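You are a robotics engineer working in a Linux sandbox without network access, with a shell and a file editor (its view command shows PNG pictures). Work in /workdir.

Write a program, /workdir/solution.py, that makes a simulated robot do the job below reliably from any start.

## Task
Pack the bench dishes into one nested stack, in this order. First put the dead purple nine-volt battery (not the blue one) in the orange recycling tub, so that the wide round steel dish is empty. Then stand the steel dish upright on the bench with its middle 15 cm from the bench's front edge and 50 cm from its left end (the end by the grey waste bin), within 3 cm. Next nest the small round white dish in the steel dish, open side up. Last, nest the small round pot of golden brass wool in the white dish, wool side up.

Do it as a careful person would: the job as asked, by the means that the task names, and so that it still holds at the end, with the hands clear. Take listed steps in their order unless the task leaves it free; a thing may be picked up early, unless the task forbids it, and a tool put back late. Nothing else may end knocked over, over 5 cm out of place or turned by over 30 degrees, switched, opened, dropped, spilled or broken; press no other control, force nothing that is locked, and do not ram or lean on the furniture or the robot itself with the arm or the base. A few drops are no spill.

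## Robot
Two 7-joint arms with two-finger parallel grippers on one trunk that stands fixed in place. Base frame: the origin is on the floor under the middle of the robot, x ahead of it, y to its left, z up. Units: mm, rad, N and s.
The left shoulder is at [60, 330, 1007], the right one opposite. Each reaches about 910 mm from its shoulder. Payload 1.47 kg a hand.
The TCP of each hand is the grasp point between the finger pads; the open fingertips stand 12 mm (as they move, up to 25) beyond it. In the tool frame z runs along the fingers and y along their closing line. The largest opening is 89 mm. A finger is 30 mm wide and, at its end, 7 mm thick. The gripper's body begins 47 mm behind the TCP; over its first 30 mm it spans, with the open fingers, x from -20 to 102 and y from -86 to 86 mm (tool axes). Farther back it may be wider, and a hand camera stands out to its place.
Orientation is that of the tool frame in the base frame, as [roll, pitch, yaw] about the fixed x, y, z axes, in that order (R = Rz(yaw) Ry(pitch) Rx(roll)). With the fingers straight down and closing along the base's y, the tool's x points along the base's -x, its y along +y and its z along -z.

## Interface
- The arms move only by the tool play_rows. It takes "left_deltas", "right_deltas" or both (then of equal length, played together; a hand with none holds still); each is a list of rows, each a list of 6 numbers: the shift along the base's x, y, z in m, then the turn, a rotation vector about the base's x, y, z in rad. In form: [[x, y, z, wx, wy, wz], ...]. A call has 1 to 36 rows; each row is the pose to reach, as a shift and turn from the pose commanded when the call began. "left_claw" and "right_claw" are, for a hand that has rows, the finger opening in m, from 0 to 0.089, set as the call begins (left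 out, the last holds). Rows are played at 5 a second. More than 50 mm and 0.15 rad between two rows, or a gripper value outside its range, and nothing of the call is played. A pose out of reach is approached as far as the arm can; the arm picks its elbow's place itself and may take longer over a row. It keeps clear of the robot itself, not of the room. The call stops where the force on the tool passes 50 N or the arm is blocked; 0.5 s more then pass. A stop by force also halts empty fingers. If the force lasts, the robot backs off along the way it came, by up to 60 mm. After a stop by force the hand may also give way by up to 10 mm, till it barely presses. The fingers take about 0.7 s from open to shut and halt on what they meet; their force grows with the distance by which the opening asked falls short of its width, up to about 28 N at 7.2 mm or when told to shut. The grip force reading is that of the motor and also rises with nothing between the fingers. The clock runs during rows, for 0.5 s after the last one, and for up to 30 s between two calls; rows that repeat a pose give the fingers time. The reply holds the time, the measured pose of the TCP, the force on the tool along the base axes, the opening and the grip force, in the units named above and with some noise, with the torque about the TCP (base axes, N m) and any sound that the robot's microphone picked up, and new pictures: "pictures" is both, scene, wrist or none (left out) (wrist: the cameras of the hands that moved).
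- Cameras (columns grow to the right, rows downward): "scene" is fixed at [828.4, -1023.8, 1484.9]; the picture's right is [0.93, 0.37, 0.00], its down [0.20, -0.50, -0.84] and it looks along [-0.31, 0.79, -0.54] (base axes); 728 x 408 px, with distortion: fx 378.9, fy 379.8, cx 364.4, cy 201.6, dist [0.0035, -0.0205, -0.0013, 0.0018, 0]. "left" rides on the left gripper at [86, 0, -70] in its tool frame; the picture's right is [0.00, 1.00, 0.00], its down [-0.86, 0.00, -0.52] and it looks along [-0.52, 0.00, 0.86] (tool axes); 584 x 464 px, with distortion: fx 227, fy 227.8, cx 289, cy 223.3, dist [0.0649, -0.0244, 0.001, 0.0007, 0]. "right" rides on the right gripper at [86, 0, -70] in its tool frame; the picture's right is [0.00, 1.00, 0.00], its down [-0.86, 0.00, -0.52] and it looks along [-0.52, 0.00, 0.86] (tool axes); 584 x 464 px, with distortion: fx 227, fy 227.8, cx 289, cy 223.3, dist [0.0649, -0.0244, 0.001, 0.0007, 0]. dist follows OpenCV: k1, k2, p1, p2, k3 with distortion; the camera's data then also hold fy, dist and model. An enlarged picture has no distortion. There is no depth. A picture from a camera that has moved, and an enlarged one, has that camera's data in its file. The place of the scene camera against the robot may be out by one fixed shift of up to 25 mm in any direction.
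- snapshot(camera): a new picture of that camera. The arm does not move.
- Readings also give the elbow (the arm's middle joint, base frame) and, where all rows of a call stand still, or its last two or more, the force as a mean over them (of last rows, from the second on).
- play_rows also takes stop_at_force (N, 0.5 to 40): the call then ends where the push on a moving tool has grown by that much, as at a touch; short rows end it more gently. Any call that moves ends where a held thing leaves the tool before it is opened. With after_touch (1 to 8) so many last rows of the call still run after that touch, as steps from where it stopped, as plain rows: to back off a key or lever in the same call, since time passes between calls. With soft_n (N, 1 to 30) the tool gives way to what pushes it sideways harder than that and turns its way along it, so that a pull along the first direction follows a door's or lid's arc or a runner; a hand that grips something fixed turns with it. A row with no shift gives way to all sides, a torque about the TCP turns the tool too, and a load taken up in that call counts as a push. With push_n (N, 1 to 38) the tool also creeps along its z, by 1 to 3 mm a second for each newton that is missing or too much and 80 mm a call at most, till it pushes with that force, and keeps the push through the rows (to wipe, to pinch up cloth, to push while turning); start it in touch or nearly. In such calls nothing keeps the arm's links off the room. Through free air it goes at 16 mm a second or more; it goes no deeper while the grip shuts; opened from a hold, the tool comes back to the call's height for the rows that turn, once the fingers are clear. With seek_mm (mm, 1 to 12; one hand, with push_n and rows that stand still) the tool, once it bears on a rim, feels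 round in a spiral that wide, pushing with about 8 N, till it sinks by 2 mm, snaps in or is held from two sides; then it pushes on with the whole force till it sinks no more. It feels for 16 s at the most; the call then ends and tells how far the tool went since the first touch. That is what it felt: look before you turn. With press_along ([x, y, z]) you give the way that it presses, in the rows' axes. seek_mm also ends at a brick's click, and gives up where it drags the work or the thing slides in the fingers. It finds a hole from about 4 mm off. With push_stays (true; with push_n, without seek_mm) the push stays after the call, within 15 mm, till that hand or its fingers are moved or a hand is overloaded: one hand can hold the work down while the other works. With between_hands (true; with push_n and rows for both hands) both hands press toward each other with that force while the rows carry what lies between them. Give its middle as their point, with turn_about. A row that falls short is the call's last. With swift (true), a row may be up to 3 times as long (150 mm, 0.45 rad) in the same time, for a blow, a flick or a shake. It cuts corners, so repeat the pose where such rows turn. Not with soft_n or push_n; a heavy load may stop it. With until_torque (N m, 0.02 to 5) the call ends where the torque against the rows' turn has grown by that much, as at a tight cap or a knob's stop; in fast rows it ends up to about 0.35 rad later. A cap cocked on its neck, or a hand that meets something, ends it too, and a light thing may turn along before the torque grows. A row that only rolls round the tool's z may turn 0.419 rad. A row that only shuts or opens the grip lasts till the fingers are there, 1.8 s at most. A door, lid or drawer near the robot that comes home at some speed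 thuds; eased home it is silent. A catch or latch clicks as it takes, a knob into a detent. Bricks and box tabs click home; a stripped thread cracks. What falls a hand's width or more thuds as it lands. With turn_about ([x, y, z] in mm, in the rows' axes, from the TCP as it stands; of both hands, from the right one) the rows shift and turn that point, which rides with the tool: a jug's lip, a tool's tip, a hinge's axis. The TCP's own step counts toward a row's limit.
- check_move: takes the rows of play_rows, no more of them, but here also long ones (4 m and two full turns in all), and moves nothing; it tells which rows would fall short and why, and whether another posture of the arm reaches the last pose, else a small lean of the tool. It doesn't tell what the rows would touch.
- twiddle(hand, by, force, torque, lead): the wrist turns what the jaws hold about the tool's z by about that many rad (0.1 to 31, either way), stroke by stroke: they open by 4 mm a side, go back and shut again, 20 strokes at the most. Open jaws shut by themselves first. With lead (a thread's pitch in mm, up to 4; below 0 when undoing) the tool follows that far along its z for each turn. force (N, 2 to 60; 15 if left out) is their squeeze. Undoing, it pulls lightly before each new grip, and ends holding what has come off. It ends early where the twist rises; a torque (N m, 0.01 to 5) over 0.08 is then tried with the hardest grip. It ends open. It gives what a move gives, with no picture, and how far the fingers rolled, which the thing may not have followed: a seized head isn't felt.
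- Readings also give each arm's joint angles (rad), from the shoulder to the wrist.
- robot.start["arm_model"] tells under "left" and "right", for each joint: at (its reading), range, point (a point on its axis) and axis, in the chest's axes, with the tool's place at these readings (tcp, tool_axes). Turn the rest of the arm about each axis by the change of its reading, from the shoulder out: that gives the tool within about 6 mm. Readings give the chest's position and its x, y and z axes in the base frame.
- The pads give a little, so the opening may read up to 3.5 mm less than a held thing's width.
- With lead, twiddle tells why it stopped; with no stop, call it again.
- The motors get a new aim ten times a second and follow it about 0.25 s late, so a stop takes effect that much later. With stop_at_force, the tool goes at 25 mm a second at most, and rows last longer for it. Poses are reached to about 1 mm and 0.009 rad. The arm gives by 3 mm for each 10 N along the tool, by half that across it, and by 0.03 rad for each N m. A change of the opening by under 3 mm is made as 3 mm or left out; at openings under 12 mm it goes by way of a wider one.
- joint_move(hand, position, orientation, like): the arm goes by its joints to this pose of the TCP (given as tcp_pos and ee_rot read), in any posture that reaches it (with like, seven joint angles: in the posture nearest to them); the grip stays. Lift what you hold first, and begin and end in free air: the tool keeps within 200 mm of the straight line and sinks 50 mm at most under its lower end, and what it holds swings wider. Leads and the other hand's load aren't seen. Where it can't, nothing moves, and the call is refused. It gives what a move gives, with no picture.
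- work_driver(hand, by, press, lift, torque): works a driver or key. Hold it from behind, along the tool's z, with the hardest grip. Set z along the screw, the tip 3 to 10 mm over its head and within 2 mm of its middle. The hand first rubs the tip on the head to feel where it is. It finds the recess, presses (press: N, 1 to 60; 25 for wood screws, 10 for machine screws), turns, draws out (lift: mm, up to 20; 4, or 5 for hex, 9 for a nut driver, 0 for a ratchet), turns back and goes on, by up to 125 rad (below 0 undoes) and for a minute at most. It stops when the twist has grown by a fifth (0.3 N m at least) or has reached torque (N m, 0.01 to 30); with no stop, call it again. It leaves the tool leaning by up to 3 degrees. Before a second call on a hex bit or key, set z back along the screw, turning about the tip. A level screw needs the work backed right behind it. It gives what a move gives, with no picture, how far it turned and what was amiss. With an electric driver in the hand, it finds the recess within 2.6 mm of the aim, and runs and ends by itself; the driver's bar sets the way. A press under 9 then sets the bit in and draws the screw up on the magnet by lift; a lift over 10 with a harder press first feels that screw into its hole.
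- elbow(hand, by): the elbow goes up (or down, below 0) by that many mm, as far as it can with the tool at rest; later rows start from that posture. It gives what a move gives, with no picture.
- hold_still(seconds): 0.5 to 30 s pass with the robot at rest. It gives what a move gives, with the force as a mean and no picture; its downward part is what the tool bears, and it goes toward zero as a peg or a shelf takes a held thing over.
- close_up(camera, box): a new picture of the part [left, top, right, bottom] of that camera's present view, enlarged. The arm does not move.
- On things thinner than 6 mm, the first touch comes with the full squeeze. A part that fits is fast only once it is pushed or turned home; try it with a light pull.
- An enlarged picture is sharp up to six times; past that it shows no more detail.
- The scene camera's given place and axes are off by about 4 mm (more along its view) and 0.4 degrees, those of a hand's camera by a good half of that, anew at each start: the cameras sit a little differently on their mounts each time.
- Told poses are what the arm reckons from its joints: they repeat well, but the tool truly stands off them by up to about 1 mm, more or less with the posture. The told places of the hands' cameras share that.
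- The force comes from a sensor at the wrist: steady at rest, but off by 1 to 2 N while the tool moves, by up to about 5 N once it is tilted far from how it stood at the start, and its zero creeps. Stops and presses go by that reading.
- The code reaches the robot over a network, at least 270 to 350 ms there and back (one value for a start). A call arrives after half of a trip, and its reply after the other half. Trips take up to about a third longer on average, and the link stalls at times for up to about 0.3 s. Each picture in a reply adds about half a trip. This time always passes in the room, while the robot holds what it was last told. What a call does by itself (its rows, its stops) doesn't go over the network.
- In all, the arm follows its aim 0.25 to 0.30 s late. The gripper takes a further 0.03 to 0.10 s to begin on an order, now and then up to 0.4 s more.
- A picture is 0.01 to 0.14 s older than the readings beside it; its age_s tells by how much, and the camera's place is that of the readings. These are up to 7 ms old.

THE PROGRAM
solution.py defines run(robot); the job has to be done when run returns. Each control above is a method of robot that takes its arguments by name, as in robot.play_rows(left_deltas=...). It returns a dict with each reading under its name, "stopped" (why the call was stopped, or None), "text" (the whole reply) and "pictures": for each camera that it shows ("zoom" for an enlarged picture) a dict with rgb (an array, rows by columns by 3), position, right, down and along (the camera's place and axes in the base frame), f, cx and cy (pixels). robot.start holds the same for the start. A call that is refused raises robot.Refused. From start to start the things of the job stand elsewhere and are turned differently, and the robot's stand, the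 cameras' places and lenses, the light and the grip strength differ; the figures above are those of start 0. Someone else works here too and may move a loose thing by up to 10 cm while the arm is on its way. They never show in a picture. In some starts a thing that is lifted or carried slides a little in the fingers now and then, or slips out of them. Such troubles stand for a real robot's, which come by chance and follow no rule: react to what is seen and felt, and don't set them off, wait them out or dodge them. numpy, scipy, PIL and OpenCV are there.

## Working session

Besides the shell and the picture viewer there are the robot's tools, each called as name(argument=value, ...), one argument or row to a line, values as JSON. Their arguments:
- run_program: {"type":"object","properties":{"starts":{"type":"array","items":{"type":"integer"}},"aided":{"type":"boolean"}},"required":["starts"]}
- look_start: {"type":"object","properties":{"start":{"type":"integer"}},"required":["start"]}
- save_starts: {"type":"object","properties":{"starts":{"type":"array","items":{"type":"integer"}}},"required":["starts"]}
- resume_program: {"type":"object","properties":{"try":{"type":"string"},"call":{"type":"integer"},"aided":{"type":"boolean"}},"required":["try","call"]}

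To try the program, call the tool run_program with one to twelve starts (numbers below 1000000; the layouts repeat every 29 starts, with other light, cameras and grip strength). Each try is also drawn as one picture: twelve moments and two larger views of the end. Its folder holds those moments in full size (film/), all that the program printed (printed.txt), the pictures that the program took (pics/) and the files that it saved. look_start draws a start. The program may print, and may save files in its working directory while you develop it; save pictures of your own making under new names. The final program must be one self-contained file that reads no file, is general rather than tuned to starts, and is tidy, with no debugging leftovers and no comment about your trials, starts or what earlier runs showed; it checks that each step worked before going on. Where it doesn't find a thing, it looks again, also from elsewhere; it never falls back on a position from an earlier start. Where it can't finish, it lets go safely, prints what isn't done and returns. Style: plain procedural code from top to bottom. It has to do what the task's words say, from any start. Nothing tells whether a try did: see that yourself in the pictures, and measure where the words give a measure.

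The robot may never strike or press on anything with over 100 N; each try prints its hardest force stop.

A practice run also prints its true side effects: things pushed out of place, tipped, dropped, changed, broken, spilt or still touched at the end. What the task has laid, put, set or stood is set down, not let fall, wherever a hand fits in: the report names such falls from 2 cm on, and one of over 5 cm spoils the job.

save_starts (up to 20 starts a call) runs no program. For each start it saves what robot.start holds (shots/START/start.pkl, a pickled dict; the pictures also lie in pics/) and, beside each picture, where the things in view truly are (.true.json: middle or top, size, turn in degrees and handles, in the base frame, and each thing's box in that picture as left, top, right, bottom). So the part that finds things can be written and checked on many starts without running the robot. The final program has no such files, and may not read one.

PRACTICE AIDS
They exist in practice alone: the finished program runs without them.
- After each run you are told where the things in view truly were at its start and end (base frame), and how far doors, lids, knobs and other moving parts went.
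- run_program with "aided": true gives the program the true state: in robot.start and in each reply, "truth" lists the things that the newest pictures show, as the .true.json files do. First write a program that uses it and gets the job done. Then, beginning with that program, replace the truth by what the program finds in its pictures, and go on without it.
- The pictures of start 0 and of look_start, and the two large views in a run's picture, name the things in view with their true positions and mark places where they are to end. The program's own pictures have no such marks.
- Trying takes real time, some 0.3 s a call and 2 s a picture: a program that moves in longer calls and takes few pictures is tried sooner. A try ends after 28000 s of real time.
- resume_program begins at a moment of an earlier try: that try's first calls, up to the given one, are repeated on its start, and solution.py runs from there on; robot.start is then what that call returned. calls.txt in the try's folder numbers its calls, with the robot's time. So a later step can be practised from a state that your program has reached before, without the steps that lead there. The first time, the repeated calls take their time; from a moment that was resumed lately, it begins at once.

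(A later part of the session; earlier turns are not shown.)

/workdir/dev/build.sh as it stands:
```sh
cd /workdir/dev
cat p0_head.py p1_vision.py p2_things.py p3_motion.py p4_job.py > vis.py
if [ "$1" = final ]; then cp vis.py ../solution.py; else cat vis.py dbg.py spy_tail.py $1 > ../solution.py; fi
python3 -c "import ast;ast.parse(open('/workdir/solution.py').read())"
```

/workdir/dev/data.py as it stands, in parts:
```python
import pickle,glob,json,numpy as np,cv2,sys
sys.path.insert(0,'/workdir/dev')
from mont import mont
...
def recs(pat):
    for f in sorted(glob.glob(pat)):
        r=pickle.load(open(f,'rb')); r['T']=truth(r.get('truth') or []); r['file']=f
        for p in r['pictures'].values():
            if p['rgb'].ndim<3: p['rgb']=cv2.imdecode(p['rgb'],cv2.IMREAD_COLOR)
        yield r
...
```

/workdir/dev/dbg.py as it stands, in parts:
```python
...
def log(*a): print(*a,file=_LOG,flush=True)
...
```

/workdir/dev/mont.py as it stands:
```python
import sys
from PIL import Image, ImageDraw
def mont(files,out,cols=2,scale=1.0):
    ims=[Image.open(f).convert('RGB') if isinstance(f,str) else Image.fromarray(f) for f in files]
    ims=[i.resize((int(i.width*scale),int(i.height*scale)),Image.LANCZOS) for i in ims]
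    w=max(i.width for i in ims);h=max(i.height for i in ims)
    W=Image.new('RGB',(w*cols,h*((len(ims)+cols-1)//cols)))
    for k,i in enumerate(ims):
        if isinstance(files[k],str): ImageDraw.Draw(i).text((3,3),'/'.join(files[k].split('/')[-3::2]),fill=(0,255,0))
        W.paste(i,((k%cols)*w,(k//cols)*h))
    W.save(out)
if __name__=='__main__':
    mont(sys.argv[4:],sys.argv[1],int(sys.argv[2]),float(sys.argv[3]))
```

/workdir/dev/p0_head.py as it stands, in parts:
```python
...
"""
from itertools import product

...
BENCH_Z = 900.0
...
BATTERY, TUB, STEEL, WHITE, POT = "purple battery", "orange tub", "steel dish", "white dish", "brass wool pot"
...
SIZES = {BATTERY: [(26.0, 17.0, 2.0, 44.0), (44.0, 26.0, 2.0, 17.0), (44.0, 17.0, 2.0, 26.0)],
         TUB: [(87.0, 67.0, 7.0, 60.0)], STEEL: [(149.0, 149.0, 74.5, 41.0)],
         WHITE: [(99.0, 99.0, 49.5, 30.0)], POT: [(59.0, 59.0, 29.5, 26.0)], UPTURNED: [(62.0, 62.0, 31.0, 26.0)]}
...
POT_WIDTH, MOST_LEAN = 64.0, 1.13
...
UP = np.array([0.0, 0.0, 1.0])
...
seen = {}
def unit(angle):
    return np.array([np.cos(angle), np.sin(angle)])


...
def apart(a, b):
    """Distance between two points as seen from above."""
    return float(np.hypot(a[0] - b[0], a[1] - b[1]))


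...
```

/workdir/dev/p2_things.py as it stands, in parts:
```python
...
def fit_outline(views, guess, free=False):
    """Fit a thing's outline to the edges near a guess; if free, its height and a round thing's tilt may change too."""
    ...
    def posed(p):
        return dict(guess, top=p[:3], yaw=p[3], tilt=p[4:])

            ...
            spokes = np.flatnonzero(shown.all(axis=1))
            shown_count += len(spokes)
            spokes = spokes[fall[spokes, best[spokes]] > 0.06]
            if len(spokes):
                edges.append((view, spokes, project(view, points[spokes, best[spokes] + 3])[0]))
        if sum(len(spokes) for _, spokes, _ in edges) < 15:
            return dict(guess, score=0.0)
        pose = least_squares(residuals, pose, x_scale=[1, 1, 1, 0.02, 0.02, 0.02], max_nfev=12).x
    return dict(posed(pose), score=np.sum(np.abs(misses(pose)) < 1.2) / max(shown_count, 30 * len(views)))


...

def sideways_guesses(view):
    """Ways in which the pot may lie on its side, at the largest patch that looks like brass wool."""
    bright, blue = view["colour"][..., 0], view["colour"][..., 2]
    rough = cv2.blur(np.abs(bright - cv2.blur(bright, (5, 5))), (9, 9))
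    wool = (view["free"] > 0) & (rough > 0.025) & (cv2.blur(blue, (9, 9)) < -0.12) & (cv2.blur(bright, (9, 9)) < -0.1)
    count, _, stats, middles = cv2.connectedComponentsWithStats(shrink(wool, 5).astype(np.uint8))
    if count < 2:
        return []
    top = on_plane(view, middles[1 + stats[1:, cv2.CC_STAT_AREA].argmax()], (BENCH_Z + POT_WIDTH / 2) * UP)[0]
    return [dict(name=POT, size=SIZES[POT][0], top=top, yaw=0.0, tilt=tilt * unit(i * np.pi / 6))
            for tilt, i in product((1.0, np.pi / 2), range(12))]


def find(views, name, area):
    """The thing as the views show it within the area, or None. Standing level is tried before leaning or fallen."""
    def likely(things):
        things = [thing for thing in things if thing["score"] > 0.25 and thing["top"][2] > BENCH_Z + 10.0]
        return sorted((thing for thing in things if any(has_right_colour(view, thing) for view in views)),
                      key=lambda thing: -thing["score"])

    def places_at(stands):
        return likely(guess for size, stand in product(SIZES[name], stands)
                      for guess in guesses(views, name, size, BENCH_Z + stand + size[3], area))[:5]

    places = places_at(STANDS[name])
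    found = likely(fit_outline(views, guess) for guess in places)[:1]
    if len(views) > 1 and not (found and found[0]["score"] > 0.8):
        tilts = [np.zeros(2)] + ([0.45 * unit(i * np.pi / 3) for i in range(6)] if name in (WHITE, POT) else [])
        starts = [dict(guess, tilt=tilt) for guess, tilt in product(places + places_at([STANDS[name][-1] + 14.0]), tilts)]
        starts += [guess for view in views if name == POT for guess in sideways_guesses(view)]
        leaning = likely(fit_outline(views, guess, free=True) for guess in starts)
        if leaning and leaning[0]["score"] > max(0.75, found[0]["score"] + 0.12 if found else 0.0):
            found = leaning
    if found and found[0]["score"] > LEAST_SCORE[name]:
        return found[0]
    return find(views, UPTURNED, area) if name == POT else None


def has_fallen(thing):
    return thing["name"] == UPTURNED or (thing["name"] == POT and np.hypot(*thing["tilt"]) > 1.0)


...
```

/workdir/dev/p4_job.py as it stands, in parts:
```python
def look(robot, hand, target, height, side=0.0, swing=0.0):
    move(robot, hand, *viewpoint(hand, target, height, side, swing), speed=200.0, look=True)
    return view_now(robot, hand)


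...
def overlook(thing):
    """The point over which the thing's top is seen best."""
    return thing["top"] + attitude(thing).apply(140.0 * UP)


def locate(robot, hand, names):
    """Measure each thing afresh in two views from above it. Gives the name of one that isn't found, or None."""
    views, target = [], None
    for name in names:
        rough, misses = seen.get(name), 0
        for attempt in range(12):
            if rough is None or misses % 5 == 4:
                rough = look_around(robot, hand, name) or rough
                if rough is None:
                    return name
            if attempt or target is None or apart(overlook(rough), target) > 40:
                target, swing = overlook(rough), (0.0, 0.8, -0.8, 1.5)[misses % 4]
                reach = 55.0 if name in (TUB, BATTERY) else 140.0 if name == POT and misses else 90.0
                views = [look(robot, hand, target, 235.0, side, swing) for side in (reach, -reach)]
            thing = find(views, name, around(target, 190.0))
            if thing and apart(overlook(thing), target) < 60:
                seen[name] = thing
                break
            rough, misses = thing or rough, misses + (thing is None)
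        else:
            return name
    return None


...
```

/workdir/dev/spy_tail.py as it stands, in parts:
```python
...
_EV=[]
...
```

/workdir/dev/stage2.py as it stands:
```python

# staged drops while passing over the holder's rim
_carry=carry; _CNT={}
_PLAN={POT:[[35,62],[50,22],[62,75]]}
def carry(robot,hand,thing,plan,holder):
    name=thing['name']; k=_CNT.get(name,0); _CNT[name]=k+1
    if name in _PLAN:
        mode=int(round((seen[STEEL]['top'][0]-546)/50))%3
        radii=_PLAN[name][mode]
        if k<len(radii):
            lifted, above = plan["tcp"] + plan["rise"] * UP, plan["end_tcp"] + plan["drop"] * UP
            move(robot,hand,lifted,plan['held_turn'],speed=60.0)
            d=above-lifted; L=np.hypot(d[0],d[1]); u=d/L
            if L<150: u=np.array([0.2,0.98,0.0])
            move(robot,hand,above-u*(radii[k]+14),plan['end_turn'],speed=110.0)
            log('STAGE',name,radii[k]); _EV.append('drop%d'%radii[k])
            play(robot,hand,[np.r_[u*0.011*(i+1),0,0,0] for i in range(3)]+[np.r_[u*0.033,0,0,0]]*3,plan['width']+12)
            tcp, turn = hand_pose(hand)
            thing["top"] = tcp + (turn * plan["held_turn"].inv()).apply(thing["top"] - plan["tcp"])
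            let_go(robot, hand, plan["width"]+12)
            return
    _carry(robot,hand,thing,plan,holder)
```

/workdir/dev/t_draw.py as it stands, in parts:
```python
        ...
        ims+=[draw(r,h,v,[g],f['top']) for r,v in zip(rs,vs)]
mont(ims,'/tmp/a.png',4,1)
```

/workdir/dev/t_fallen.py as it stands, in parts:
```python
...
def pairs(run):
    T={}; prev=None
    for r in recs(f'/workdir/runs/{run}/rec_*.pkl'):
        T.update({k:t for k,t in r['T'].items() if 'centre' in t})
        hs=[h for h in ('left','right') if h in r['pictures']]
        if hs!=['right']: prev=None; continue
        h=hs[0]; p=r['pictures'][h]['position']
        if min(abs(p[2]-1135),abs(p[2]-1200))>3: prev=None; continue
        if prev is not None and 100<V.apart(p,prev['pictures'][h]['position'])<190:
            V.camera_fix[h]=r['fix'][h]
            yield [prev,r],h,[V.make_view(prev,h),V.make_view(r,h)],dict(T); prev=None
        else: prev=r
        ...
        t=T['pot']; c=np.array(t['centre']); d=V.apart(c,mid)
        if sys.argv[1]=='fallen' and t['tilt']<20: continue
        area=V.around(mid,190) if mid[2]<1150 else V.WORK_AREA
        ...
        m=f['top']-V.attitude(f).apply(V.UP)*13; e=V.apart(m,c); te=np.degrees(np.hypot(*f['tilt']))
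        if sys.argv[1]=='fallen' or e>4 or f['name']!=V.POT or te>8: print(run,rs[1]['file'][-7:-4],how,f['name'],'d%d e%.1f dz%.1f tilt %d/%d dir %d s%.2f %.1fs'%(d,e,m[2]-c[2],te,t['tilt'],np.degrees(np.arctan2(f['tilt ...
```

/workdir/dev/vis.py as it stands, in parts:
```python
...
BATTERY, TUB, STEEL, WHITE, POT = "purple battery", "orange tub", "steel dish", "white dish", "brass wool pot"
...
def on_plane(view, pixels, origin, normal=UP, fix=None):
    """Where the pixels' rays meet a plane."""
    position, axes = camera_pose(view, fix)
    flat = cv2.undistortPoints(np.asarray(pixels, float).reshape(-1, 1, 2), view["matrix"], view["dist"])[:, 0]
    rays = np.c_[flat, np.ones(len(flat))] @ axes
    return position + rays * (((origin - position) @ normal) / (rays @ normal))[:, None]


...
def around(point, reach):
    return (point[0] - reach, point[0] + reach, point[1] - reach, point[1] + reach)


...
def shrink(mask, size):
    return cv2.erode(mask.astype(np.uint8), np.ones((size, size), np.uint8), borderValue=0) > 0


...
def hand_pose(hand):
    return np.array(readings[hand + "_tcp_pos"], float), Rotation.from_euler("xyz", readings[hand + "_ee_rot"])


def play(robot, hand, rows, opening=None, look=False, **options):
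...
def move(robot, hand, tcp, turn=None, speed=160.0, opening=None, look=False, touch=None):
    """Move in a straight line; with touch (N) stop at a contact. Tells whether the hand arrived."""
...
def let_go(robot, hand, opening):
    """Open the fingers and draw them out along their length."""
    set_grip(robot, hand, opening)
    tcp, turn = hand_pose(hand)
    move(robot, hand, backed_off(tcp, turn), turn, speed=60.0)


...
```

run_program(
  starts=[50,55,47],
  aided=true,
)

```text
start 50: the program ran to its end; ended at 465 s after 135 calls; force stops 0; side effects: none; picture: runs/014_start50/film.png
truly, at the start (base frame, mm): nine volt battery middle [590.0, 160.0, 938.0], turned -90.0 degrees; battery recycling tub middle [489.0, 396.0, 930.0], turned 66.0 degrees; parts dish middle [590.0, 160.0, 921.0], turned -90.0 degrees; bare bench front top [590.0, -120.0, 900.0], turned -90.0 degrees; oil dish middle [550.0, -183.0, 916.0], turned -83.0 degrees; brass wool pot middle [534.0, -426.0, 913.0], turned -24.0 degrees
truly, at the end (base frame, mm): nine volt battery middle [490.0, 395.0, 928.0], turned -121.0 degrees; battery recycling tub middle [490.0, 396.0, 930.0], turned 66.0 degrees; parts dish middle [596.0, -27.0, 921.0], turned -92.0 degrees; bare bench front top [590.0, -120.0, 900.0], turned -90.0 degrees; oil dish middle [596.0, -29.0, 930.0], turned -83.0 degrees; brass wool pot middle [592.0, -69.0, 959.0], turned -176.0 degrees; solder spool middle [770.0, -330.0, 917.0], turned -150.0 degrees; grimy bridge cover middle [775.0, 200.0, 908.0], turned -78.0 degrees; wiring block middle [780.0, -235.0, 916.0], turned -90.0 degrees; spare pickup middle [780.0, 100.0, 908.0], turned -82.0 degrees; rusty screw middle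 [851.0, 265.0, 903.0], turned -90.0 degrees; black probe lead middle [805.0, -152.0, 903.0]; nine volt battery middle [760.0, 35.0, 924.0], turned -90.0 degrees; rusty screw middle [860.0, 253.0, 903.0], turned -70.0 degrees; grimy knob middle [850.0, 170.0, 910.0], turned -90.0 degrees; iron cord middle [805.0, -529.0, 906.0]
truly, parts that move: cleaner start button slides from 0 (shut) to 3 (open) mm: -0 at the start, -0 to -0 on the way, -0 at the end; heat dial turns from 0 (shut) to 240 (open) degrees: 0 at the start, 0 to 0 on the way, 0 at the end; soldering station switch turns from -22 (shut) to 22 (open) degrees: -22 at the start, -22 to -22 on the way, -22 at the end; meter dial turns from 0 (shut) to 100 (open) degrees: 0 at the start, 0 to 0 on the way, 0 at the end
Stopped because the brass wool pot wasn't found. Not done:
- the brass wool pot in the white dish
pur+ ste- ste+ whi+ bra+ drop50 upt+ bra+ drop22 t=464 pics 86

start 55: the program ran to its end; ended at 304 s after 94 calls; force stops 0; side effects: brass wool tipped; picture: runs/014_start55/film.png
truly, at the start (base frame, mm): nine volt battery middle [640.0, 110.0, 938.0], turned -90.0 degrees; battery recycling tub middle [701.0, 331.0, 930.0], turned 99.0 degrees; parts dish middle [640.0, 110.0, 921.0], turned -90.0 degrees; bare bench front top [640.0, -170.0, 900.0], turned -90.0 degrees; oil dish middle [583.0, -363.0, 916.0], turned 133.0 degrees; brass wool pot middle [715.0, -391.0, 913.0], turned 3.0 degrees
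truly, at the end (base frame, mm): battery recycling tub middle [701.0, 331.0, 930.0], turned 98.0 degrees; parts dish middle [644.0, -80.0, 921.0], turned -90.0 degrees; bare bench front top [640.0, -170.0, 900.0], turned -90.0 degrees; oil dish middle [642.0, -80.0, 930.0], turned 134.0 degrees; brass wool pot middle [695.0, -161.0, 934.0], turned -15.0 degrees; solder spool middle [820.0, -380.0, 917.0], turned -150.0 degrees; wiring block middle [830.0, -285.0, 916.0], turned -90.0 degrees; grimy bridge cover middle [825.0, 150.0, 908.0], turned -78.0 degrees; black probe lead middle [855.0, -202.0, 903.0]
truly, parts that move: cleaner start button slides from 0 (shut) to 3 (open) mm: -0 at the start, -0 to -0 on the way, -0 at the end; heat dial turns from 0 (shut) to 240 (open) degrees: 0 at the start, 0 to 0 on the way, 0 at the end; meter dial turns from 0 (shut) to 100 (open) degrees: 0 at the start, 0 to 0 on the way, 0 at the end; soldering station switch turns from -22 (shut) to 22 (open) degrees: -22 at the start, -22 to -22 on the way, -22 at the end; fume fan switch turns from -22 (shut) to 22 (open) degrees: -22 at the start, -22 to -22 on the way, -22 at the end
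Stopped because the brass wool pot wasn't found. Not done:
- the brass wool pot in the white dish
pur+ ste+ whi+ bra+ drop62 t=303 pics 64

start 47: the program ran to its end; ended at 332 s after 111 calls; force stops 0; side effects: none; picture: runs/014_start47/film.png
truly, at the start (base frame, mm): nine volt battery middle [540.0, 160.0, 938.0], turned -90.0 degrees; battery recycling tub middle [583.0, 316.0, 930.0], turned 76.0 degrees; parts dish middle [540.0, 160.0, 921.0], turned -90.0 degrees; bare bench front top [540.0, -120.0, 900.0], turned -90.0 degrees; oil dish middle [515.0, -220.0, 916.0], turned 85.0 degrees; brass wool pot middle [501.0, -549.0, 913.0], turned -32.0 degrees
truly, at the end (base frame, mm): nine volt battery middle [577.0, 319.0, 913.0], turned -103.0 degrees; battery recycling tub middle [584.0, 316.0, 930.0], turned 76.0 degrees; parts dish middle [546.0, -29.0, 921.0], turned -92.0 degrees; bare bench front top [540.0, -120.0, 900.0], turned -90.0 degrees; oil dish middle [544.0, -29.0, 930.0], turned 88.0 degrees; brass wool pot middle [543.0, -30.0, 934.0], turned -37.0 degrees; solder spool middle [720.0, -330.0, 917.0], turned -150.0 degrees; grimy bridge cover middle [725.0, 200.0, 908.0], turned -78.0 degrees; wiring block middle [730.0, -235.0, 916.0], turned -90.0 degrees; rusty screw middle [801.0, 265.0, 903.0], turned -90.0 degrees; spare pickup middle [730.0, 100.0, 908.0], turned -82.0 degrees; rusty screw middle [810.0, 253.0, 903.0], turned -70.0 degrees; grimy knob middle [800.0, 170.0, 910.0], turned -90.0 degrees; black probe lead middle [755.0, -152.0, 903.0]; nine volt battery middle [710.0, 35.0, 924.0], turned -90.0 degrees; iron cord middle [755.0, -529.0, 906.0]
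truly, parts that move: cleaner start button slides from 0 (shut) to 3 (open) mm: -0 at the start, -0 to -0 on the way, -0 at the end; ultrasonic cleaner lid turns from 0 (shut) to 98 (open) degrees: -0 at the start, -0 to -0 on the way, -0 at the end; heat dial turns from 0 (shut) to 240 (open) degrees: 0 at the start, 0 to 0 on the way, 0 at the end; soldering station switch turns from -22 (shut) to 22 (open) degrees: -22 at the start, -22 to -22 on the way, -22 at the end; meter dial turns from 0 (shut) to 100 (open) degrees: 0 at the start, 0 to 0 on the way, 0 at the end
Done: the battery is in the tub, and the three dishes stand nested on their spot.
pur+ ste- ste+ whi+ bra+ drop35 bra+ drop62 bra+ t=331 pics 70
```

```bash
cd /workdir; sed -n '/STAGE/,$p' runs/014_start50/log.txt | cut -c1-190 | grep -v "steel dish\|white dish\|w 7[56].. g 0.. j7 [-0-9.]*  pic" | head -75; echo; sed -n '/STAGE/,$p' runs/014_start55/log.txt | cut -c1-150 | grep  "true\|find ('[bu]" | uniq -c;  sed -n '/STAGE/,$p' runs/014_start47/log.txt | cut -c1-150 | grep  "true b\|find ('[bu]\|STAGE" | uniq -c
```

```text
STAGE brass wool pot 50
t220.4 right n6 at [591.5, -60.4, 998.4] F [0.1, 0.1, 0.1] w 75.9 g 0.0 j7 0.667  
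        true brass wool pot [547.0, -200.0, 913.0] -68.0 180
t222.1 right n4 at [591.5, -60.4, 998.4] F [0.3, 0.1, -0.2] w 75.9 g 0.1 j7 0.667  
t224.0 right n5 at [591.6, -60.5, 1033.0] F [-0.1, 0.1, -0.2] w 75.9 g 0.0 j7 0.667  
  ## find ('upturned pot', 2, 'upturned pot top [ 546.2 -198.8  925.2] yaw 0 tilt [-0. -0.] h26 s0.92')
  ## find ('brass wool pot', 2, 'upturned pot top [ 546.2 -198.8  925.2] yaw 0 tilt [-0. -0.] h26 s0.92')
  ## find ('upturned pot', 2, 'upturned pot top [ 547.1 -200.6  925.1] yaw -1 tilt [-0. -0.] h26 s1.00')
  ## find ('brass wool pot', 2, 'upturned pot top [ 547.1 -200.6  925.1] yaw -1 tilt [-0. -0.] h26 s1.00')
  ## plan_stand_up [([551.1, -202.9, 930.0], [-0.53, -0.38, 0.22]), ([550.9, -285.9, 936.7], [-0.69, 0.87, -0.72]), ([574.6, -305.3, 941.9], [-0.69, -0.34, 0.28]), ([557.1, -291.0, 925.7], [
t239.2 right n13 at [577.4, -217.7, 995.2] F [-0.2, 0.0, -1.4] w 84.0 g 0.2 j7 0.565  pic 48
  ## stands_there (True, 'upturned pot top [ 546.9 -200.   925.1] yaw 5 tilt [ 0. -0.] h26 s1.00', array([ 547.1, -200.6,  925.1]))
t243.6 right n16 at [551.0, -203.3, 929.8] F [-0.4, -0.2, -1.5] w 84.0 g 0.0 j7 0.552  
t246.1 right n4 at [551.3, -203.1, 930.2] F [0.0, 0.0, -1.3] w 64.1 g 26.5 j7 0.548  
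        true brass wool pot [547.0, -199.0, 913.0] -68.0 180
  ## pick_up True
t248.3 right n6 at [551.4, -203.0, 975.5] F [-0.5, -0.2, -2.8] w 64.1 g 26.8 j7 0.578  
        true brass wool pot [547.0, -199.0, 958.0] -68.0 180
t252.2 right n15 at [551.0, -286.5, 976.1] F [2.6, 0.1, 0.7] w 64.1 g 26.9 j7 2.215  
        true brass wool pot [565.0, -296.0, 972.0] -129.0 90
t255.6 right n17 at [551.2, -285.2, 936.0] F [3.2, -0.1, 2.3] w 64.1 g 27.4 j7 2.346 stopped in row 12 (right hand): the force on the tool changed by as mu 
        true brass wool pot [565.0, -295.0, 932.0] -129.0 90
  ## lower (np.True_, np.float64(-0.7))
t257.5 right n4 at [551.0, -286.0, 936.1] F [2.6, -0.1, 2.6] w 72.0 g 0.0 j7 2.346  
        true brass wool pot [563.0, -297.0, 932.0] -129.0 90
t261.3 right n14 at [574.2, -304.7, 941.9] F [-0.9, 0.0, -1.5] w 72.0 g 0.1 j7 0.515  
t263.2 right n4 at [574.2, -304.8, 942.1] F [-0.8, -0.2, -1.3] w 63.6 g 26.6 j7 0.515  
        true brass wool pot [564.0, -295.0, 932.0] -129.0 90
t265.3 right n6 at [574.3, -304.9, 986.7] F [-1.0, -0.3, -3.1] w 63.6 g 26.7 j7 0.545  
        true brass wool pot [564.0, -295.0, 976.0] -129.0 90
t269.0 right n14 at [557.2, -290.6, 965.5] F [2.6, -0.3, 0.9] w 63.6 g 26.2 j7 2.251  
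        true brass wool pot [565.0, -296.0, 953.0] -176.0 0
t272.5 right n15 at [557.8, -291.9, 925.5] F [2.9, -0.1, 2.1] w 63.6 g 26.8 j7 2.382 stopped in row 13 (right hand): the force on the tool changed by as mu 
        true brass wool pot [566.0, -297.0, 913.0] -176.0 0
  ## lower (np.True_, np.float64(-0.2))
t274.7 right n4 at [556.9, -291.4, 925.5] F [2.6, -0.5, 2.5] w 83.7 g 0.0 j7 2.382  
t278.4 right n14 at [462.8, -214.0, 982.1] F [2.8, -0.4, 2.4] w 83.7 g 0.0 j7 2.227  
t283.1 right n19 at [499.8, 19.9, 1043.1] F [-0.9, 0.2, 0.1] w 83.7 g 0.0 j7 0.204  pic 49
t285.7 right n7 at [586.8, -137.9, 1042.8] F [-1.1, 0.0, 0.3] w 83.7 g 0.0 j7 -0.211  pic 50
t288.4 right n7 at [489.5, -206.4, 1042.9] F [-0.2, -0.2, 0.3] w 83.7 g 0.1 j7 0.302  pic 51
t290.9 right n7 at [502.8, -386.9, 1042.8] F [-0.1, 0.2, 0.5] w 83.7 g 0.0 j7 -0.134  pic 52
  ## find ('brass wool pot', 2, 'brass wool pot top [ 565.5 -297.8  926.1] yaw 25 tilt [-0.  0.] h26 s0.92')
  ## plan_carry {'tcp': [565.5, -297.8, 934.1], 'turn': [0.06, 0.0, -0.0], 'held_turn': [0.06, 0.0, -0.0], 'width': 64.0, 'opening': 86.0, 'release': 69.0, 'cost': 1.8, 'rise': 64.1, 'drop':
t293.5 right n6 at [565.9, -296.8, 996.7] F [0.0, 0.1, 0.0] w 86.8 g 0.0 j7 -0.019  pic 53
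  ## stands_there (True, 'brass wool pot top [ 565.9 -297.8  926.1] yaw 32 tilt [-0.  0.] h26 s0.94', array([ 565.5, -297.8,  926.1]))
t297.5 right n14 at [565.4, -298.1, 934.4] F [0.1, -0.2, -0.2] w 86.8 g 0.1 j7 -0.04  
t299.8 right n4 at [565.4, -298.2, 934.3] F [-0.1, -0.2, -0.2] w 64.1 g 26.3 j7 -0.04  pic 54
  ## stands_there (True, 'brass wool pot top [ 565.8 -298.1  926.1] yaw 37 tilt [-0.  0.] h26 s1.00', array([ 565.5, -297.8,  926.1]))
  ## pick_up True
t302.6 right n8 at [566.0, -298.2, 998.3] F [0.2, 0.0, -1.8] w 64.1 g 26.7 j7 -0.019  
        true brass wool pot [566.0, -297.0, 977.0] -176.0 1
t306.1 right n13 at [592.5, -64.8, 998.1] F [0.1, -0.3, -1.7] w 64.1 g 26.9 j7 0.351  
        true brass wool pot [592.0, -63.0, 977.0] -176.0 0
STAGE brass wool pot 22
t308.3 right n6 at [595.9, -31.9, 997.7] F [0.2, -0.1, -0.1] w 75.9 g 0.0 j7 0.396  
        true oil dish [596.0, -29.0, 930.0] -83.0 0
        true brass wool pot [592.0, -69.0, 959.0] -176.0 0
t310.1 right n4 at [595.9, -32.0, 997.8] F [0.2, -0.2, -0.1] w 75.9 g 0.0 j7 0.396  
t312.0 right n5 at [595.8, -32.8, 1033.0] F [0.1, 0.0, -0.4] w 75.9 g 0.1 j7 0.4  
  ## find ('upturned pot', 2, None)
  ## find ('brass wool pot', 2, None)
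  ## find ('upturned pot', 2, None)
  ## find ('brass wool pot', 2, None)
  ## find ('upturned pot', 2, None)
  ## find ('brass wool pot', 2, None)
  ## find ('upturned pot', 2, None)
  ## find ('brass wool pot', 2, None)
  ## find ('brass wool pot', 2, 'brass wool pot top [593.2 -59.7 961.1] yaw -12 tilt [-0.03  0.01] h26 s0.99')
  ## find ('brass wool pot', 2, 'brass wool pot top [582.1 -47.  931.9] yaw 11 tilt [ 0.63 -1.12] h26 s0.78')
  ## find ('brass wool pot', 2, 'brass wool pot top [593.1 -59.8 961. ] yaw -4 tilt [-0.03 -0.  ] h26 s0.97')
  ## find ('brass wool pot', 2, 'brass wool pot top [605.1 -97.7 931.9] yaw 16 tilt [-0.65  1.26] h26 s0.92')
  ## find ('brass wool pot', 2, 'brass wool pot top [593.8 -65.3 967.3] yaw 17 tilt [-0.03 -0.01] h26 s0.99')
  ## find ('brass wool pot', 2, 'brass wool pot top [590.9 -63.9 957.4] yaw 62 tilt [ 0.61 -1.22] h26 s0.90')
  ## find ('brass wool pot', 2, 'brass wool pot top [593.3 -59.7 961. ] yaw 9 tilt [-0.03  0.01] h26 s0.97')
  ## find ('upturned pot', 2, None)

      1         true brass wool pot [695.0, -161.0, 934.0] -15.0 56
      1   ## find ('brass wool pot', 2, 'brass wool pot top [ 701.3 -167.3  932.2] yaw -7 tilt [ 0.52 -0.84] h26 s1.00')
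      1   ## find ('brass wool pot', 2, 'brass wool pot top [ 696.7 -164.5  932.2] yaw -13 tilt [-0.13  0.7 ] h26 s1.00')
      1   ## find ('brass wool pot', 2, 'brass wool pot top [ 700.6 -168.6  940.5] yaw 0 tilt [ 0.55 -0.85] h26 s1.00')
      1   ## find ('brass wool pot', 2, 'brass wool pot top [ 697.5 -164.5  938.2] yaw 20 tilt [-0.09  0.69] h26 s1.00')
      1   ## find ('brass wool pot', 2, 'brass wool pot top [ 699.8 -168.8  934.6] yaw 1 tilt [ 0.55 -0.84] h26 s1.00')
      1   ## find ('brass wool pot', 2, 'brass wool pot top [ 696.  -163.9  932. ] yaw -6 tilt [-0.1   0.71] h26 s1.00')
      1   ## find ('brass wool pot', 2, 'brass wool pot top [ 699.8 -168.9  934.5] yaw -12 tilt [ 0.55 -0.83] h26 s1.00')
      1   ## find ('brass wool pot', 2, 'brass wool pot top [ 697.7 -164.6  938.2] yaw -11 tilt [-0.1  0.7] h26 s1.00')
      1   ## find ('brass wool pot', 2, 'brass wool pot top [ 699.9 -168.8  938.5] yaw -26 tilt [ 0.54 -0.84] h26 s0.99')
      1   ## find ('brass wool pot', 2, 'brass wool pot top [ 696.1 -164.1  932.3] yaw 33 tilt [-0.09  0.7 ] h26 s0.99')
      1   ## find ('brass wool pot', 2, 'brass wool pot top [ 700.5 -168.5  939.8] yaw 0 tilt [ 0.54 -0.84] h26 s1.00')
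      1   ## find ('brass wool pot', 2, 'brass wool pot top [ 695.9 -164.   932. ] yaw 7 tilt [-0.1   0.71] h26 s1.00')
      1 STAGE brass wool pot 35
      1   ## find ('brass wool pot', 2, 'brass wool pot top [ 510.4 -400.4  929.7] yaw 10 tilt [0.05 1.35] h26 s0.97')
      1   ## find ('brass wool pot', 2, 'brass wool pot top [ 510.6 -407.   926.2] yaw -9 tilt [0. 0.] h26 s0.97')
      1   ## find ('brass wool pot', 2, 'brass wool pot top [ 511.1 -406.7  926.2] yaw 6 tilt [-0.  0.] h26 s0.95')
      1         true brass wool pot [512.0, -407.0, 913.0] -36.0 0
      1         true brass wool pot [512.0, -406.0, 913.0] -38.0 0
      1 STAGE brass wool pot 62
      1   ## find ('upturned pot', 2, None)
      1   ## find ('brass wool pot', 2, None)
      1   ## find ('upturned pot', 2, None)
      1   ## find ('brass wool pot', 2, None)
      1   ## find ('brass wool pot', 2, 'brass wool pot top [ 509.6 -397.9  931.3] yaw 0 tilt [-0.12  1.52] h26 s0.97')
      1   ## find ('brass wool pot', 2, 'brass wool pot top [ 510.6 -406.   927.4] yaw -10 tilt [-0.03  0.  ] h26 s1.00')
      1   ## find ('brass wool pot', 2, 'brass wool pot top [ 511.2 -406.   926.3] yaw -11 tilt [0. 0.] h26 s0.99')
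      1         true brass wool pot [512.0, -405.0, 977.0] -38.0 0
      1         true brass wool pot [544.0, -30.0, 977.0] -38.0 0
      1         true brass wool pot [544.0, -30.0, 937.0] -38.0 0
      1         true brass wool pot [543.0, -30.0, 934.0] -37.0 0
      1   ## find ('brass wool pot', 2, 'brass wool pot top [542.6 -30.2 947.3] yaw -12 tilt [-0.  0.] h26 s0.99')
```

```bash
cd /workdir; sed -n '/STAGE/,$p' runs/014_start55/log.txt | grep -o "pic [0-9]*" | tr '\n' ' '; echo; sed -n '/STAGE brass wool pot 22/,$p' runs/014_start50/log.txt | grep -o "pic [0-9]*" | tr '\n' ' '; python3 - <<'E'
import sys; sys.path.insert(0,'/workdir/dev')
from data import *
ims=[]
for run,ns in (('014_start55',(41,42,43,44,45,46)),('014_start50',(57,58,59,60,67,68))):
  for n in ns:
    r=next(recs('/workdir/runs/%s/rec_%03d.pkl'%(run,n)))
    im=list(r['pictures'].values())[0]['rgb'].copy(); cv2.putText(im,str(n),(5,25),0,0.9,(0,255,0),2); ims.append(im)
mont(ims,'/tmp/a.png',4,.65)
E
```

```text
pic 39 pic 40 pic 41 pic 42 pic 43 pic 44 pic 45 pic 46 pic 47 pic 48 pic 49 pic 50 pic 51 pic 52 pic 53 pic 54 pic 55 pic 56 pic 57 pic 58 pic 59 pic 60 pic 61 pic 62 pic 63 pic 64 
pic 55 pic 56 pic 57 pic 58 pic 59 pic 60 pic 61 pic 62 pic 63 pic 64 pic 65 pic 66 pic 67 pic 68 pic 69 pic 70 pic 71 pic 72 pic 73 pic 74 pic 75 pic 76 pic 77 pic 78 pic 79 pic 80 pic 81 pic 82 pic 83 pic 84 pic 85 pic 86 
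```

View /tmp/a.png

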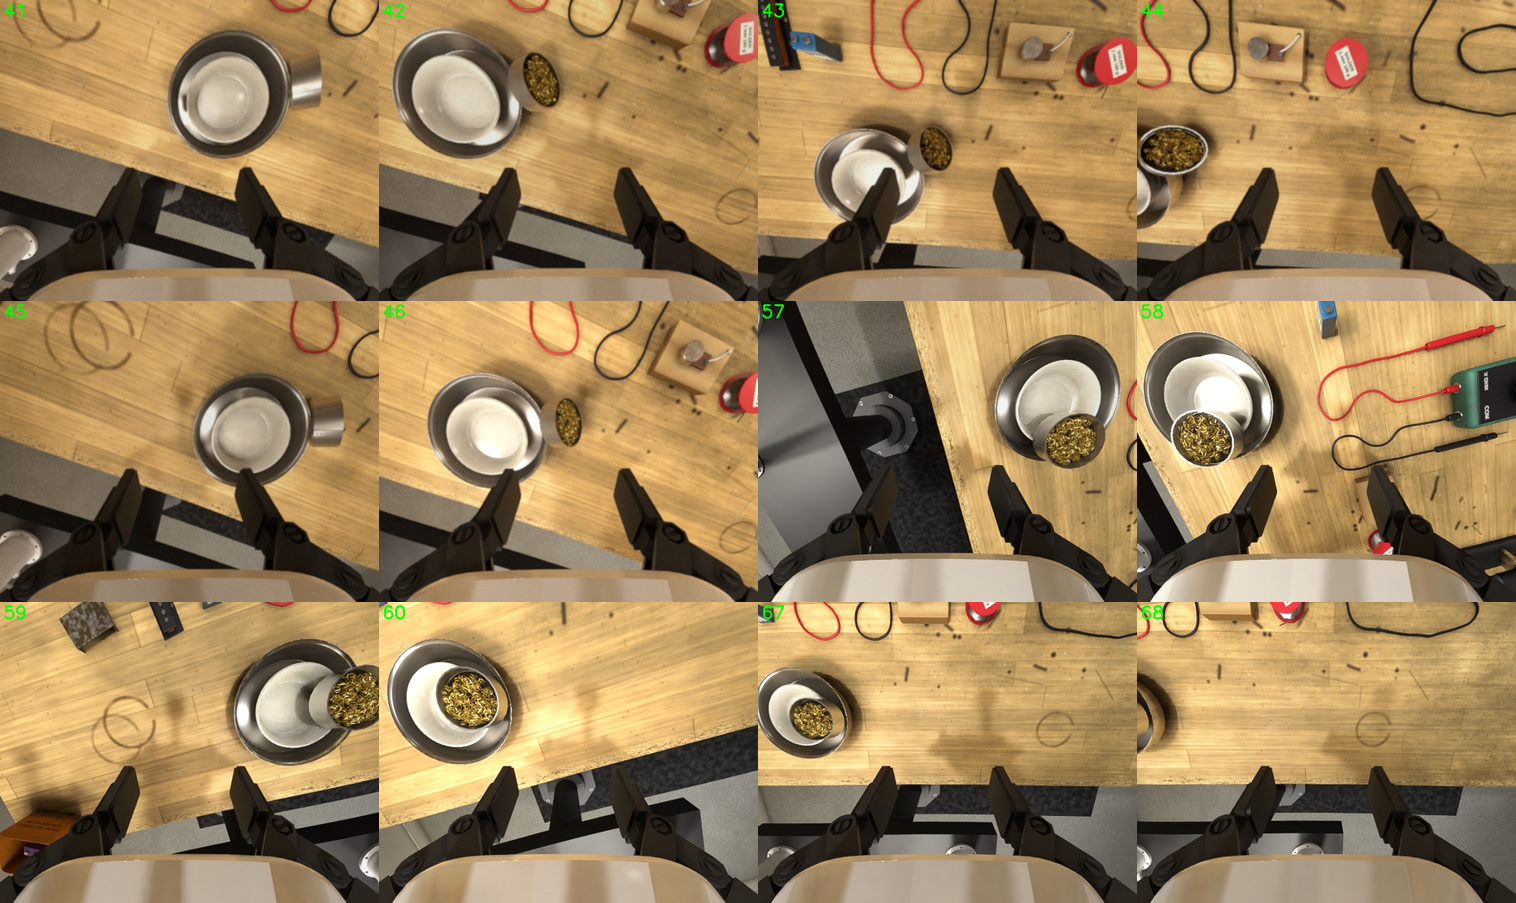

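```bash
cd /workdir/dev; python3 - <<'E'
s=open('p0_head.py').read()
s=s.replace("from itertools import product","from itertools import combinations, product")
open('p0_head.py','w').write(s)
s=open('p2_things.py').read()
a=s.index("def sideways_guesses("); b=s.index("def find(views")
s=s[:a]+'''def wool_guesses(views):
    """Ways in which the pot may lie where the views show their largest patch that looks like brass wool."""
    rays = []
    for view in views:
        bright, blue = view["colour"][..., 0], view["colour"][..., 2]
        rough = cv2.blur(np.abs(bright - cv2.blur(bright, (5, 5))), (9, 9))
        wool = (view["free"] > 0) & (rough > 0.025) & (cv2.blur(blue, (9, 9)) < -0.12) & (cv2.blur(bright, (9, 9)) < -0.1)
        count, _, stats, middles = cv2.connectedComponentsWithStats(shrink(wool, 5).astype(np.uint8))
        if count > 1:
            middle = middles[1 + stats[1:, cv2.CC_STAT_AREA].argmax()]
            rays.append(np.linspace(*(on_plane(view, middle, (BENCH_Z + z) * UP)[0] for z in (POT_WIDTH / 2, 90.0)), 30))
    gaps = [(np.linalg.norm(a - b, axis=1), (a + b) / 2) for a, b in combinations(rays, 2)]
    tops = [between[gap.argmin()] for gap, between in gaps if gap.min() < 10.0][-1:] or [ray[0] for ray in rays]
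    tilts = [np.zeros(2)] + [tilt * unit(i * np.pi / 6) for tilt, i in product((0.5, 1.0, np.pi / 2), range(12))]
    return [dict(name=POT, size=SIZES[POT][0], top=top, yaw=0.0, tilt=tilt) for top, tilt in product(tops, tilts)]


'''+s[b:]
old=s[s.index("        starts += [guess for view"):s.index("    if found and found[0][\"score\"] > LEAST")]
s=s.replace(old,'''        leaning = likely(fit_outline(views, guess, free=True) for guess in starts + (wool_guesses(views) if name == POT else []))
        leaning = [thing for thing in leaning if thing["score"] > max(0.75, found[0]["score"] + 0.12 if found else 0.0)]
        found = sorted(leaning, key=lambda thing: -thing["support"]) or found
''')
s=s.replace('''    return dict(posed(pose), score=np.sum(np.abs(misses(pose)) < 1.2) / max(shown_count, 30 * len(views)))''',
'''    support = np.sum(np.abs(misses(pose)) < 1.2)
    return dict(posed(pose), support=support, score=support / max(shown_count, 30 * len(views)), sure=support > len(ring) or not free)''')
s=s.replace('np.hypot(*thing["tilt"]) > 1.0)','np.hypot(*thing["tilt"]) > 0.8)')
open('p2_things.py','w').write(s)
s=open('p4_job.py').read()
s=s.replace('''                views = [look(robot, hand, target, 235.0, side, swing) for side in (reach, -reach)]
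            thing = find(views, name, around(target, 190.0))
            if thing and apart(overlook(thing), target) < 60:
                seen[name] = thing
                break
            rough, misses = thing or rough, misses + (thing is None)
''','''                views = views[-2:] if name == POT and attempt else []
                views += [look(robot, hand, target, 235.0, side, swing) for side in (reach, -reach)]
            thing = find(views, name, around(target, 190.0))
            if not (thing and thing["sure"]):
                misses += 1
            elif apart(overlook(thing), target) < 60:
                seen[name] = thing
                break
            rough = thing or rough
''')
open('p4_job.py','w').write(s)
s=open('t_fallen.py').read()
s=s.replace("if sys.argv[1]=='fallen' and t['tilt']<20: continue","if sys.argv[1]=='fallen' and t['tilt']<20 and c[2]<950: continue")
s=s.replace("s%.2f %.1fs'%(","s%.2f sure%d %.1fs'%(").replace("f['score'],t0))","f['score'],f['sure'],t0))").replace("100<V.apart(p,prev['pictures'][h]['position'])<190","100<V.apart(p,prev['pictures'][h]['position'])<290")
open('t_fallen.py','w').write(s)
E
sh build.sh stage2.py
(python3 t_fallen.py fallen 013_start46 013_start47 014_start55 > /tmp/o1.txt 2>&1 &  python3 t_fallen.py fallen 013_start55 014_start50 > /tmp/o2.txt 2>&1; wait); cat /tmp/o1.txt /tmp/o2.txt | grep -v "none d[0-9]* [19]\|upturned pot d[0-9]* e[0-3]\."
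```

```text
013_start46 043 find brass wool pot d93 e2.6 dz-8.4 tilt 55/54 dir -102 s0.92 sure0 2.2s
013_start46 045 none d75 54 1.2s
013_start46 047 find brass wool pot d76 e1.0 dz0.7 tilt 55/54 dir -101 s0.99 sure0 3.2s
013_start46 049 find brass wool pot d176 e1.2 dz-0.6 tilt 53/54 dir -97 s0.98 sure1 2.3s
013_start46 051 find brass wool pot d10 e0.7 dz1.8 tilt 54/54 dir -100 s0.87 sure1 3.1s
013_start47 051 find brass wool pot d200 e1.1 dz0.2 tilt 90/90 dir -106 s0.85 sure1 1.6s
013_start47 053 find brass wool pot d392 e2.4 dz-1.2 tilt 90/90 dir -107 s1.00 sure1 4.1s
014_start55 040 find brass wool pot d97 e1.2 dz-9.0 tilt 57/56 dir -56 s1.00 sure0 2.8s
014_start55 042 find brass wool pot d60 e2.9 dz-8.9 tilt 56/56 dir -58 s1.00 sure0 1.8s
014_start55 044 find brass wool pot d124 e1.4 dz0.2 tilt 57/56 dir -55 s0.97 sure1 2.9s
014_start55 046 find brass wool pot d88 e1.7 dz-0.4 tilt 57/56 dir -57 s1.00 sure0 1.8s
014_start55 048 find brass wool pot d126 e1.7 dz-0.6 tilt 56/56 dir -56 s0.98 sure1 2.8s
014_start55 050 find brass wool pot d86 e1.8 dz-6.4 tilt 57/56 dir -56 s1.00 sure0 1.4s
014_start55 052 find brass wool pot d126 e1.9 dz-0.4 tilt 57/56 dir -55 s0.98 sure1 2.9s
014_start55 054 find brass wool pot d90 e1.7 dz-6.5 tilt 56/56 dir -56 s1.00 sure0 1.3s
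014_start55 056 find brass wool pot d125 e1.7 dz-0.5 tilt 57/56 dir -55 s0.97 sure1 2.8s
014_start55 058 find brass wool pot d87 e1.7 dz-2.6 tilt 56/56 dir -57 s0.99 sure0 1.8s
014_start55 060 find brass wool pot d125 e1.7 dz0.2 tilt 57/56 dir -55 s0.97 sure1 2.9s
014_start55 062 find brass wool pot d88 e1.7 dz-1.2 tilt 57/56 dir -57 s1.00 sure0 1.4s
014_start55 064 find brass wool pot d125 e1.8 dz0.1 tilt 57/56 dir -55 s0.96 sure1 2.9s
013_start55 055 find brass wool pot d246 e6.4 dz0.5 tilt 87/90 dir -72 s0.75 sure0 1.2s
013_start55 061 find brass wool pot d200 e0.4 dz0.7 tilt 89/90 dir -61 s0.87 sure1 3.3s
013_start55 063 find brass wool pot d399 e20.0 dz-4.1 tilt 34/90 dir -167 s0.86 sure0 2.9s
014_start50 056 find brass wool pot d40 e1.8 dz0.4 tilt 2/0 dir 109 s0.98 sure1 1.9s
014_start50 058 find brass wool pot d35 e2.1 dz0.2 tilt 2/0 dir -177 s0.93 sure1 3.1s
014_start50 060 find brass wool pot d35 e1.6 dz-0.5 tilt 2/0 dir -177 s0.91 sure1 2.3s
014_start50 062 find brass wool pot d32 e2.3 dz0.8 tilt 2/0 dir 153 s0.89 sure1 1.6s
014_start50 064 find brass wool pot d261 e9.3 dz-10.9 tilt 1/0 dir 165 s0.99 sure0 2.7s
014_start50 066 find brass wool pot d10 e2.2 dz1.2 tilt 1/0 dir 123 s0.93 sure1 1.9s
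014_start50 068 find brass wool pot d260 e9.3 dz-11.0 tilt 1/0 dir -175 s0.97 sure0 2.7s
014_start50 070 find brass wool pot d9 e1.9 dz0.6 tilt 1/0 dir 128 s0.93 sure1 2.2s
014_start50 072 find brass wool pot d260 e4.4 dz-4.7 tilt 1/0 dir -166 s0.99 sure0 2.7s
014_start50 074 find brass wool pot d2 e2.0 dz0.7 tilt 1/0 dir 131 s0.92 sure1 2.3s
014_start50 076 find brass wool pot d260 e9.3 dz-11.0 tilt 1/0 dir 156 s0.97 sure0 2.6s
014_start50 078 find brass wool pot d11 e2.1 dz0.7 tilt 1/0 dir 126 s0.93 sure1 1.9s
014_start50 080 find brass wool pot d11 e2.3 dz0.5 tilt 2/0 dir 167 s0.91 sure1 2.7s
014_start50 082 find brass wool pot d93 e5.6 dz-9.3 tilt 18/0 dir 42 s0.94 sure0 2.4s
014_start50 084 find brass wool pot d33 e2.9 dz0.2 tilt 4/0 dir 117 s0.88 sure1 3.0s
014_start50 086 find brass wool pot d33 e1.9 dz-1.0 tilt 4/0 dir -150 s0.93 sure1 2.3s
```

```bash
cd /workdir/dev; cat > stage2.py <<'E'

# staged drops while passing over the holder's rim
_carry=carry; _CNT={}; _RNG=[]
_PLAN={POT:(2,12,100),WHITE:(1,15,120),BATTERY:(1,0,55)}
def carry(robot,hand,thing,plan,holder):
    if not _RNG: _RNG.append(np.random.default_rng(int(abs(robot.start['right_tcp_pos'][0]*1000+robot.start['left_tcp_pos'][1]*10))))
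    name=thing['name']; k=_CNT.get(name,0); _CNT[name]=k+1
    if name in _PLAN and k<_PLAN[name][0]:
        r=_RNG[0].uniform(*_PLAN[name][1:])
        lifted, above = plan["tcp"] + plan["rise"] * UP, plan["end_tcp"] + plan["drop"] * UP
        move(robot,hand,lifted,plan['held_turn'],speed=60.0)
        d=(above-lifted)*[1,1,0]; L=np.hypot(d[0],d[1]); u=d/L
        if L<60: u=np.array([0.2,0.98,0.0])
        move(robot,hand,above-u*r,plan['end_turn'],speed=110.0)
        log('STAGE',name,r); _EV.append('drop%d'%r)
        play(robot,hand,[np.r_[u*0.011*(i+1),0,0,0] for i in range(2)]+[np.r_[u*0.022,0,0,0]]*3,plan['width']+12)
        tcp, turn = hand_pose(hand)
        thing["top"] = tcp + (turn * plan["held_turn"].inv()).apply(thing["top"] - plan["tcp"])
        let_go(robot, hand, plan["width"]+12)
        return
    _carry(robot,hand,thing,plan,holder)
E
sh build.sh stage2.py
```

```text
(no output)
```

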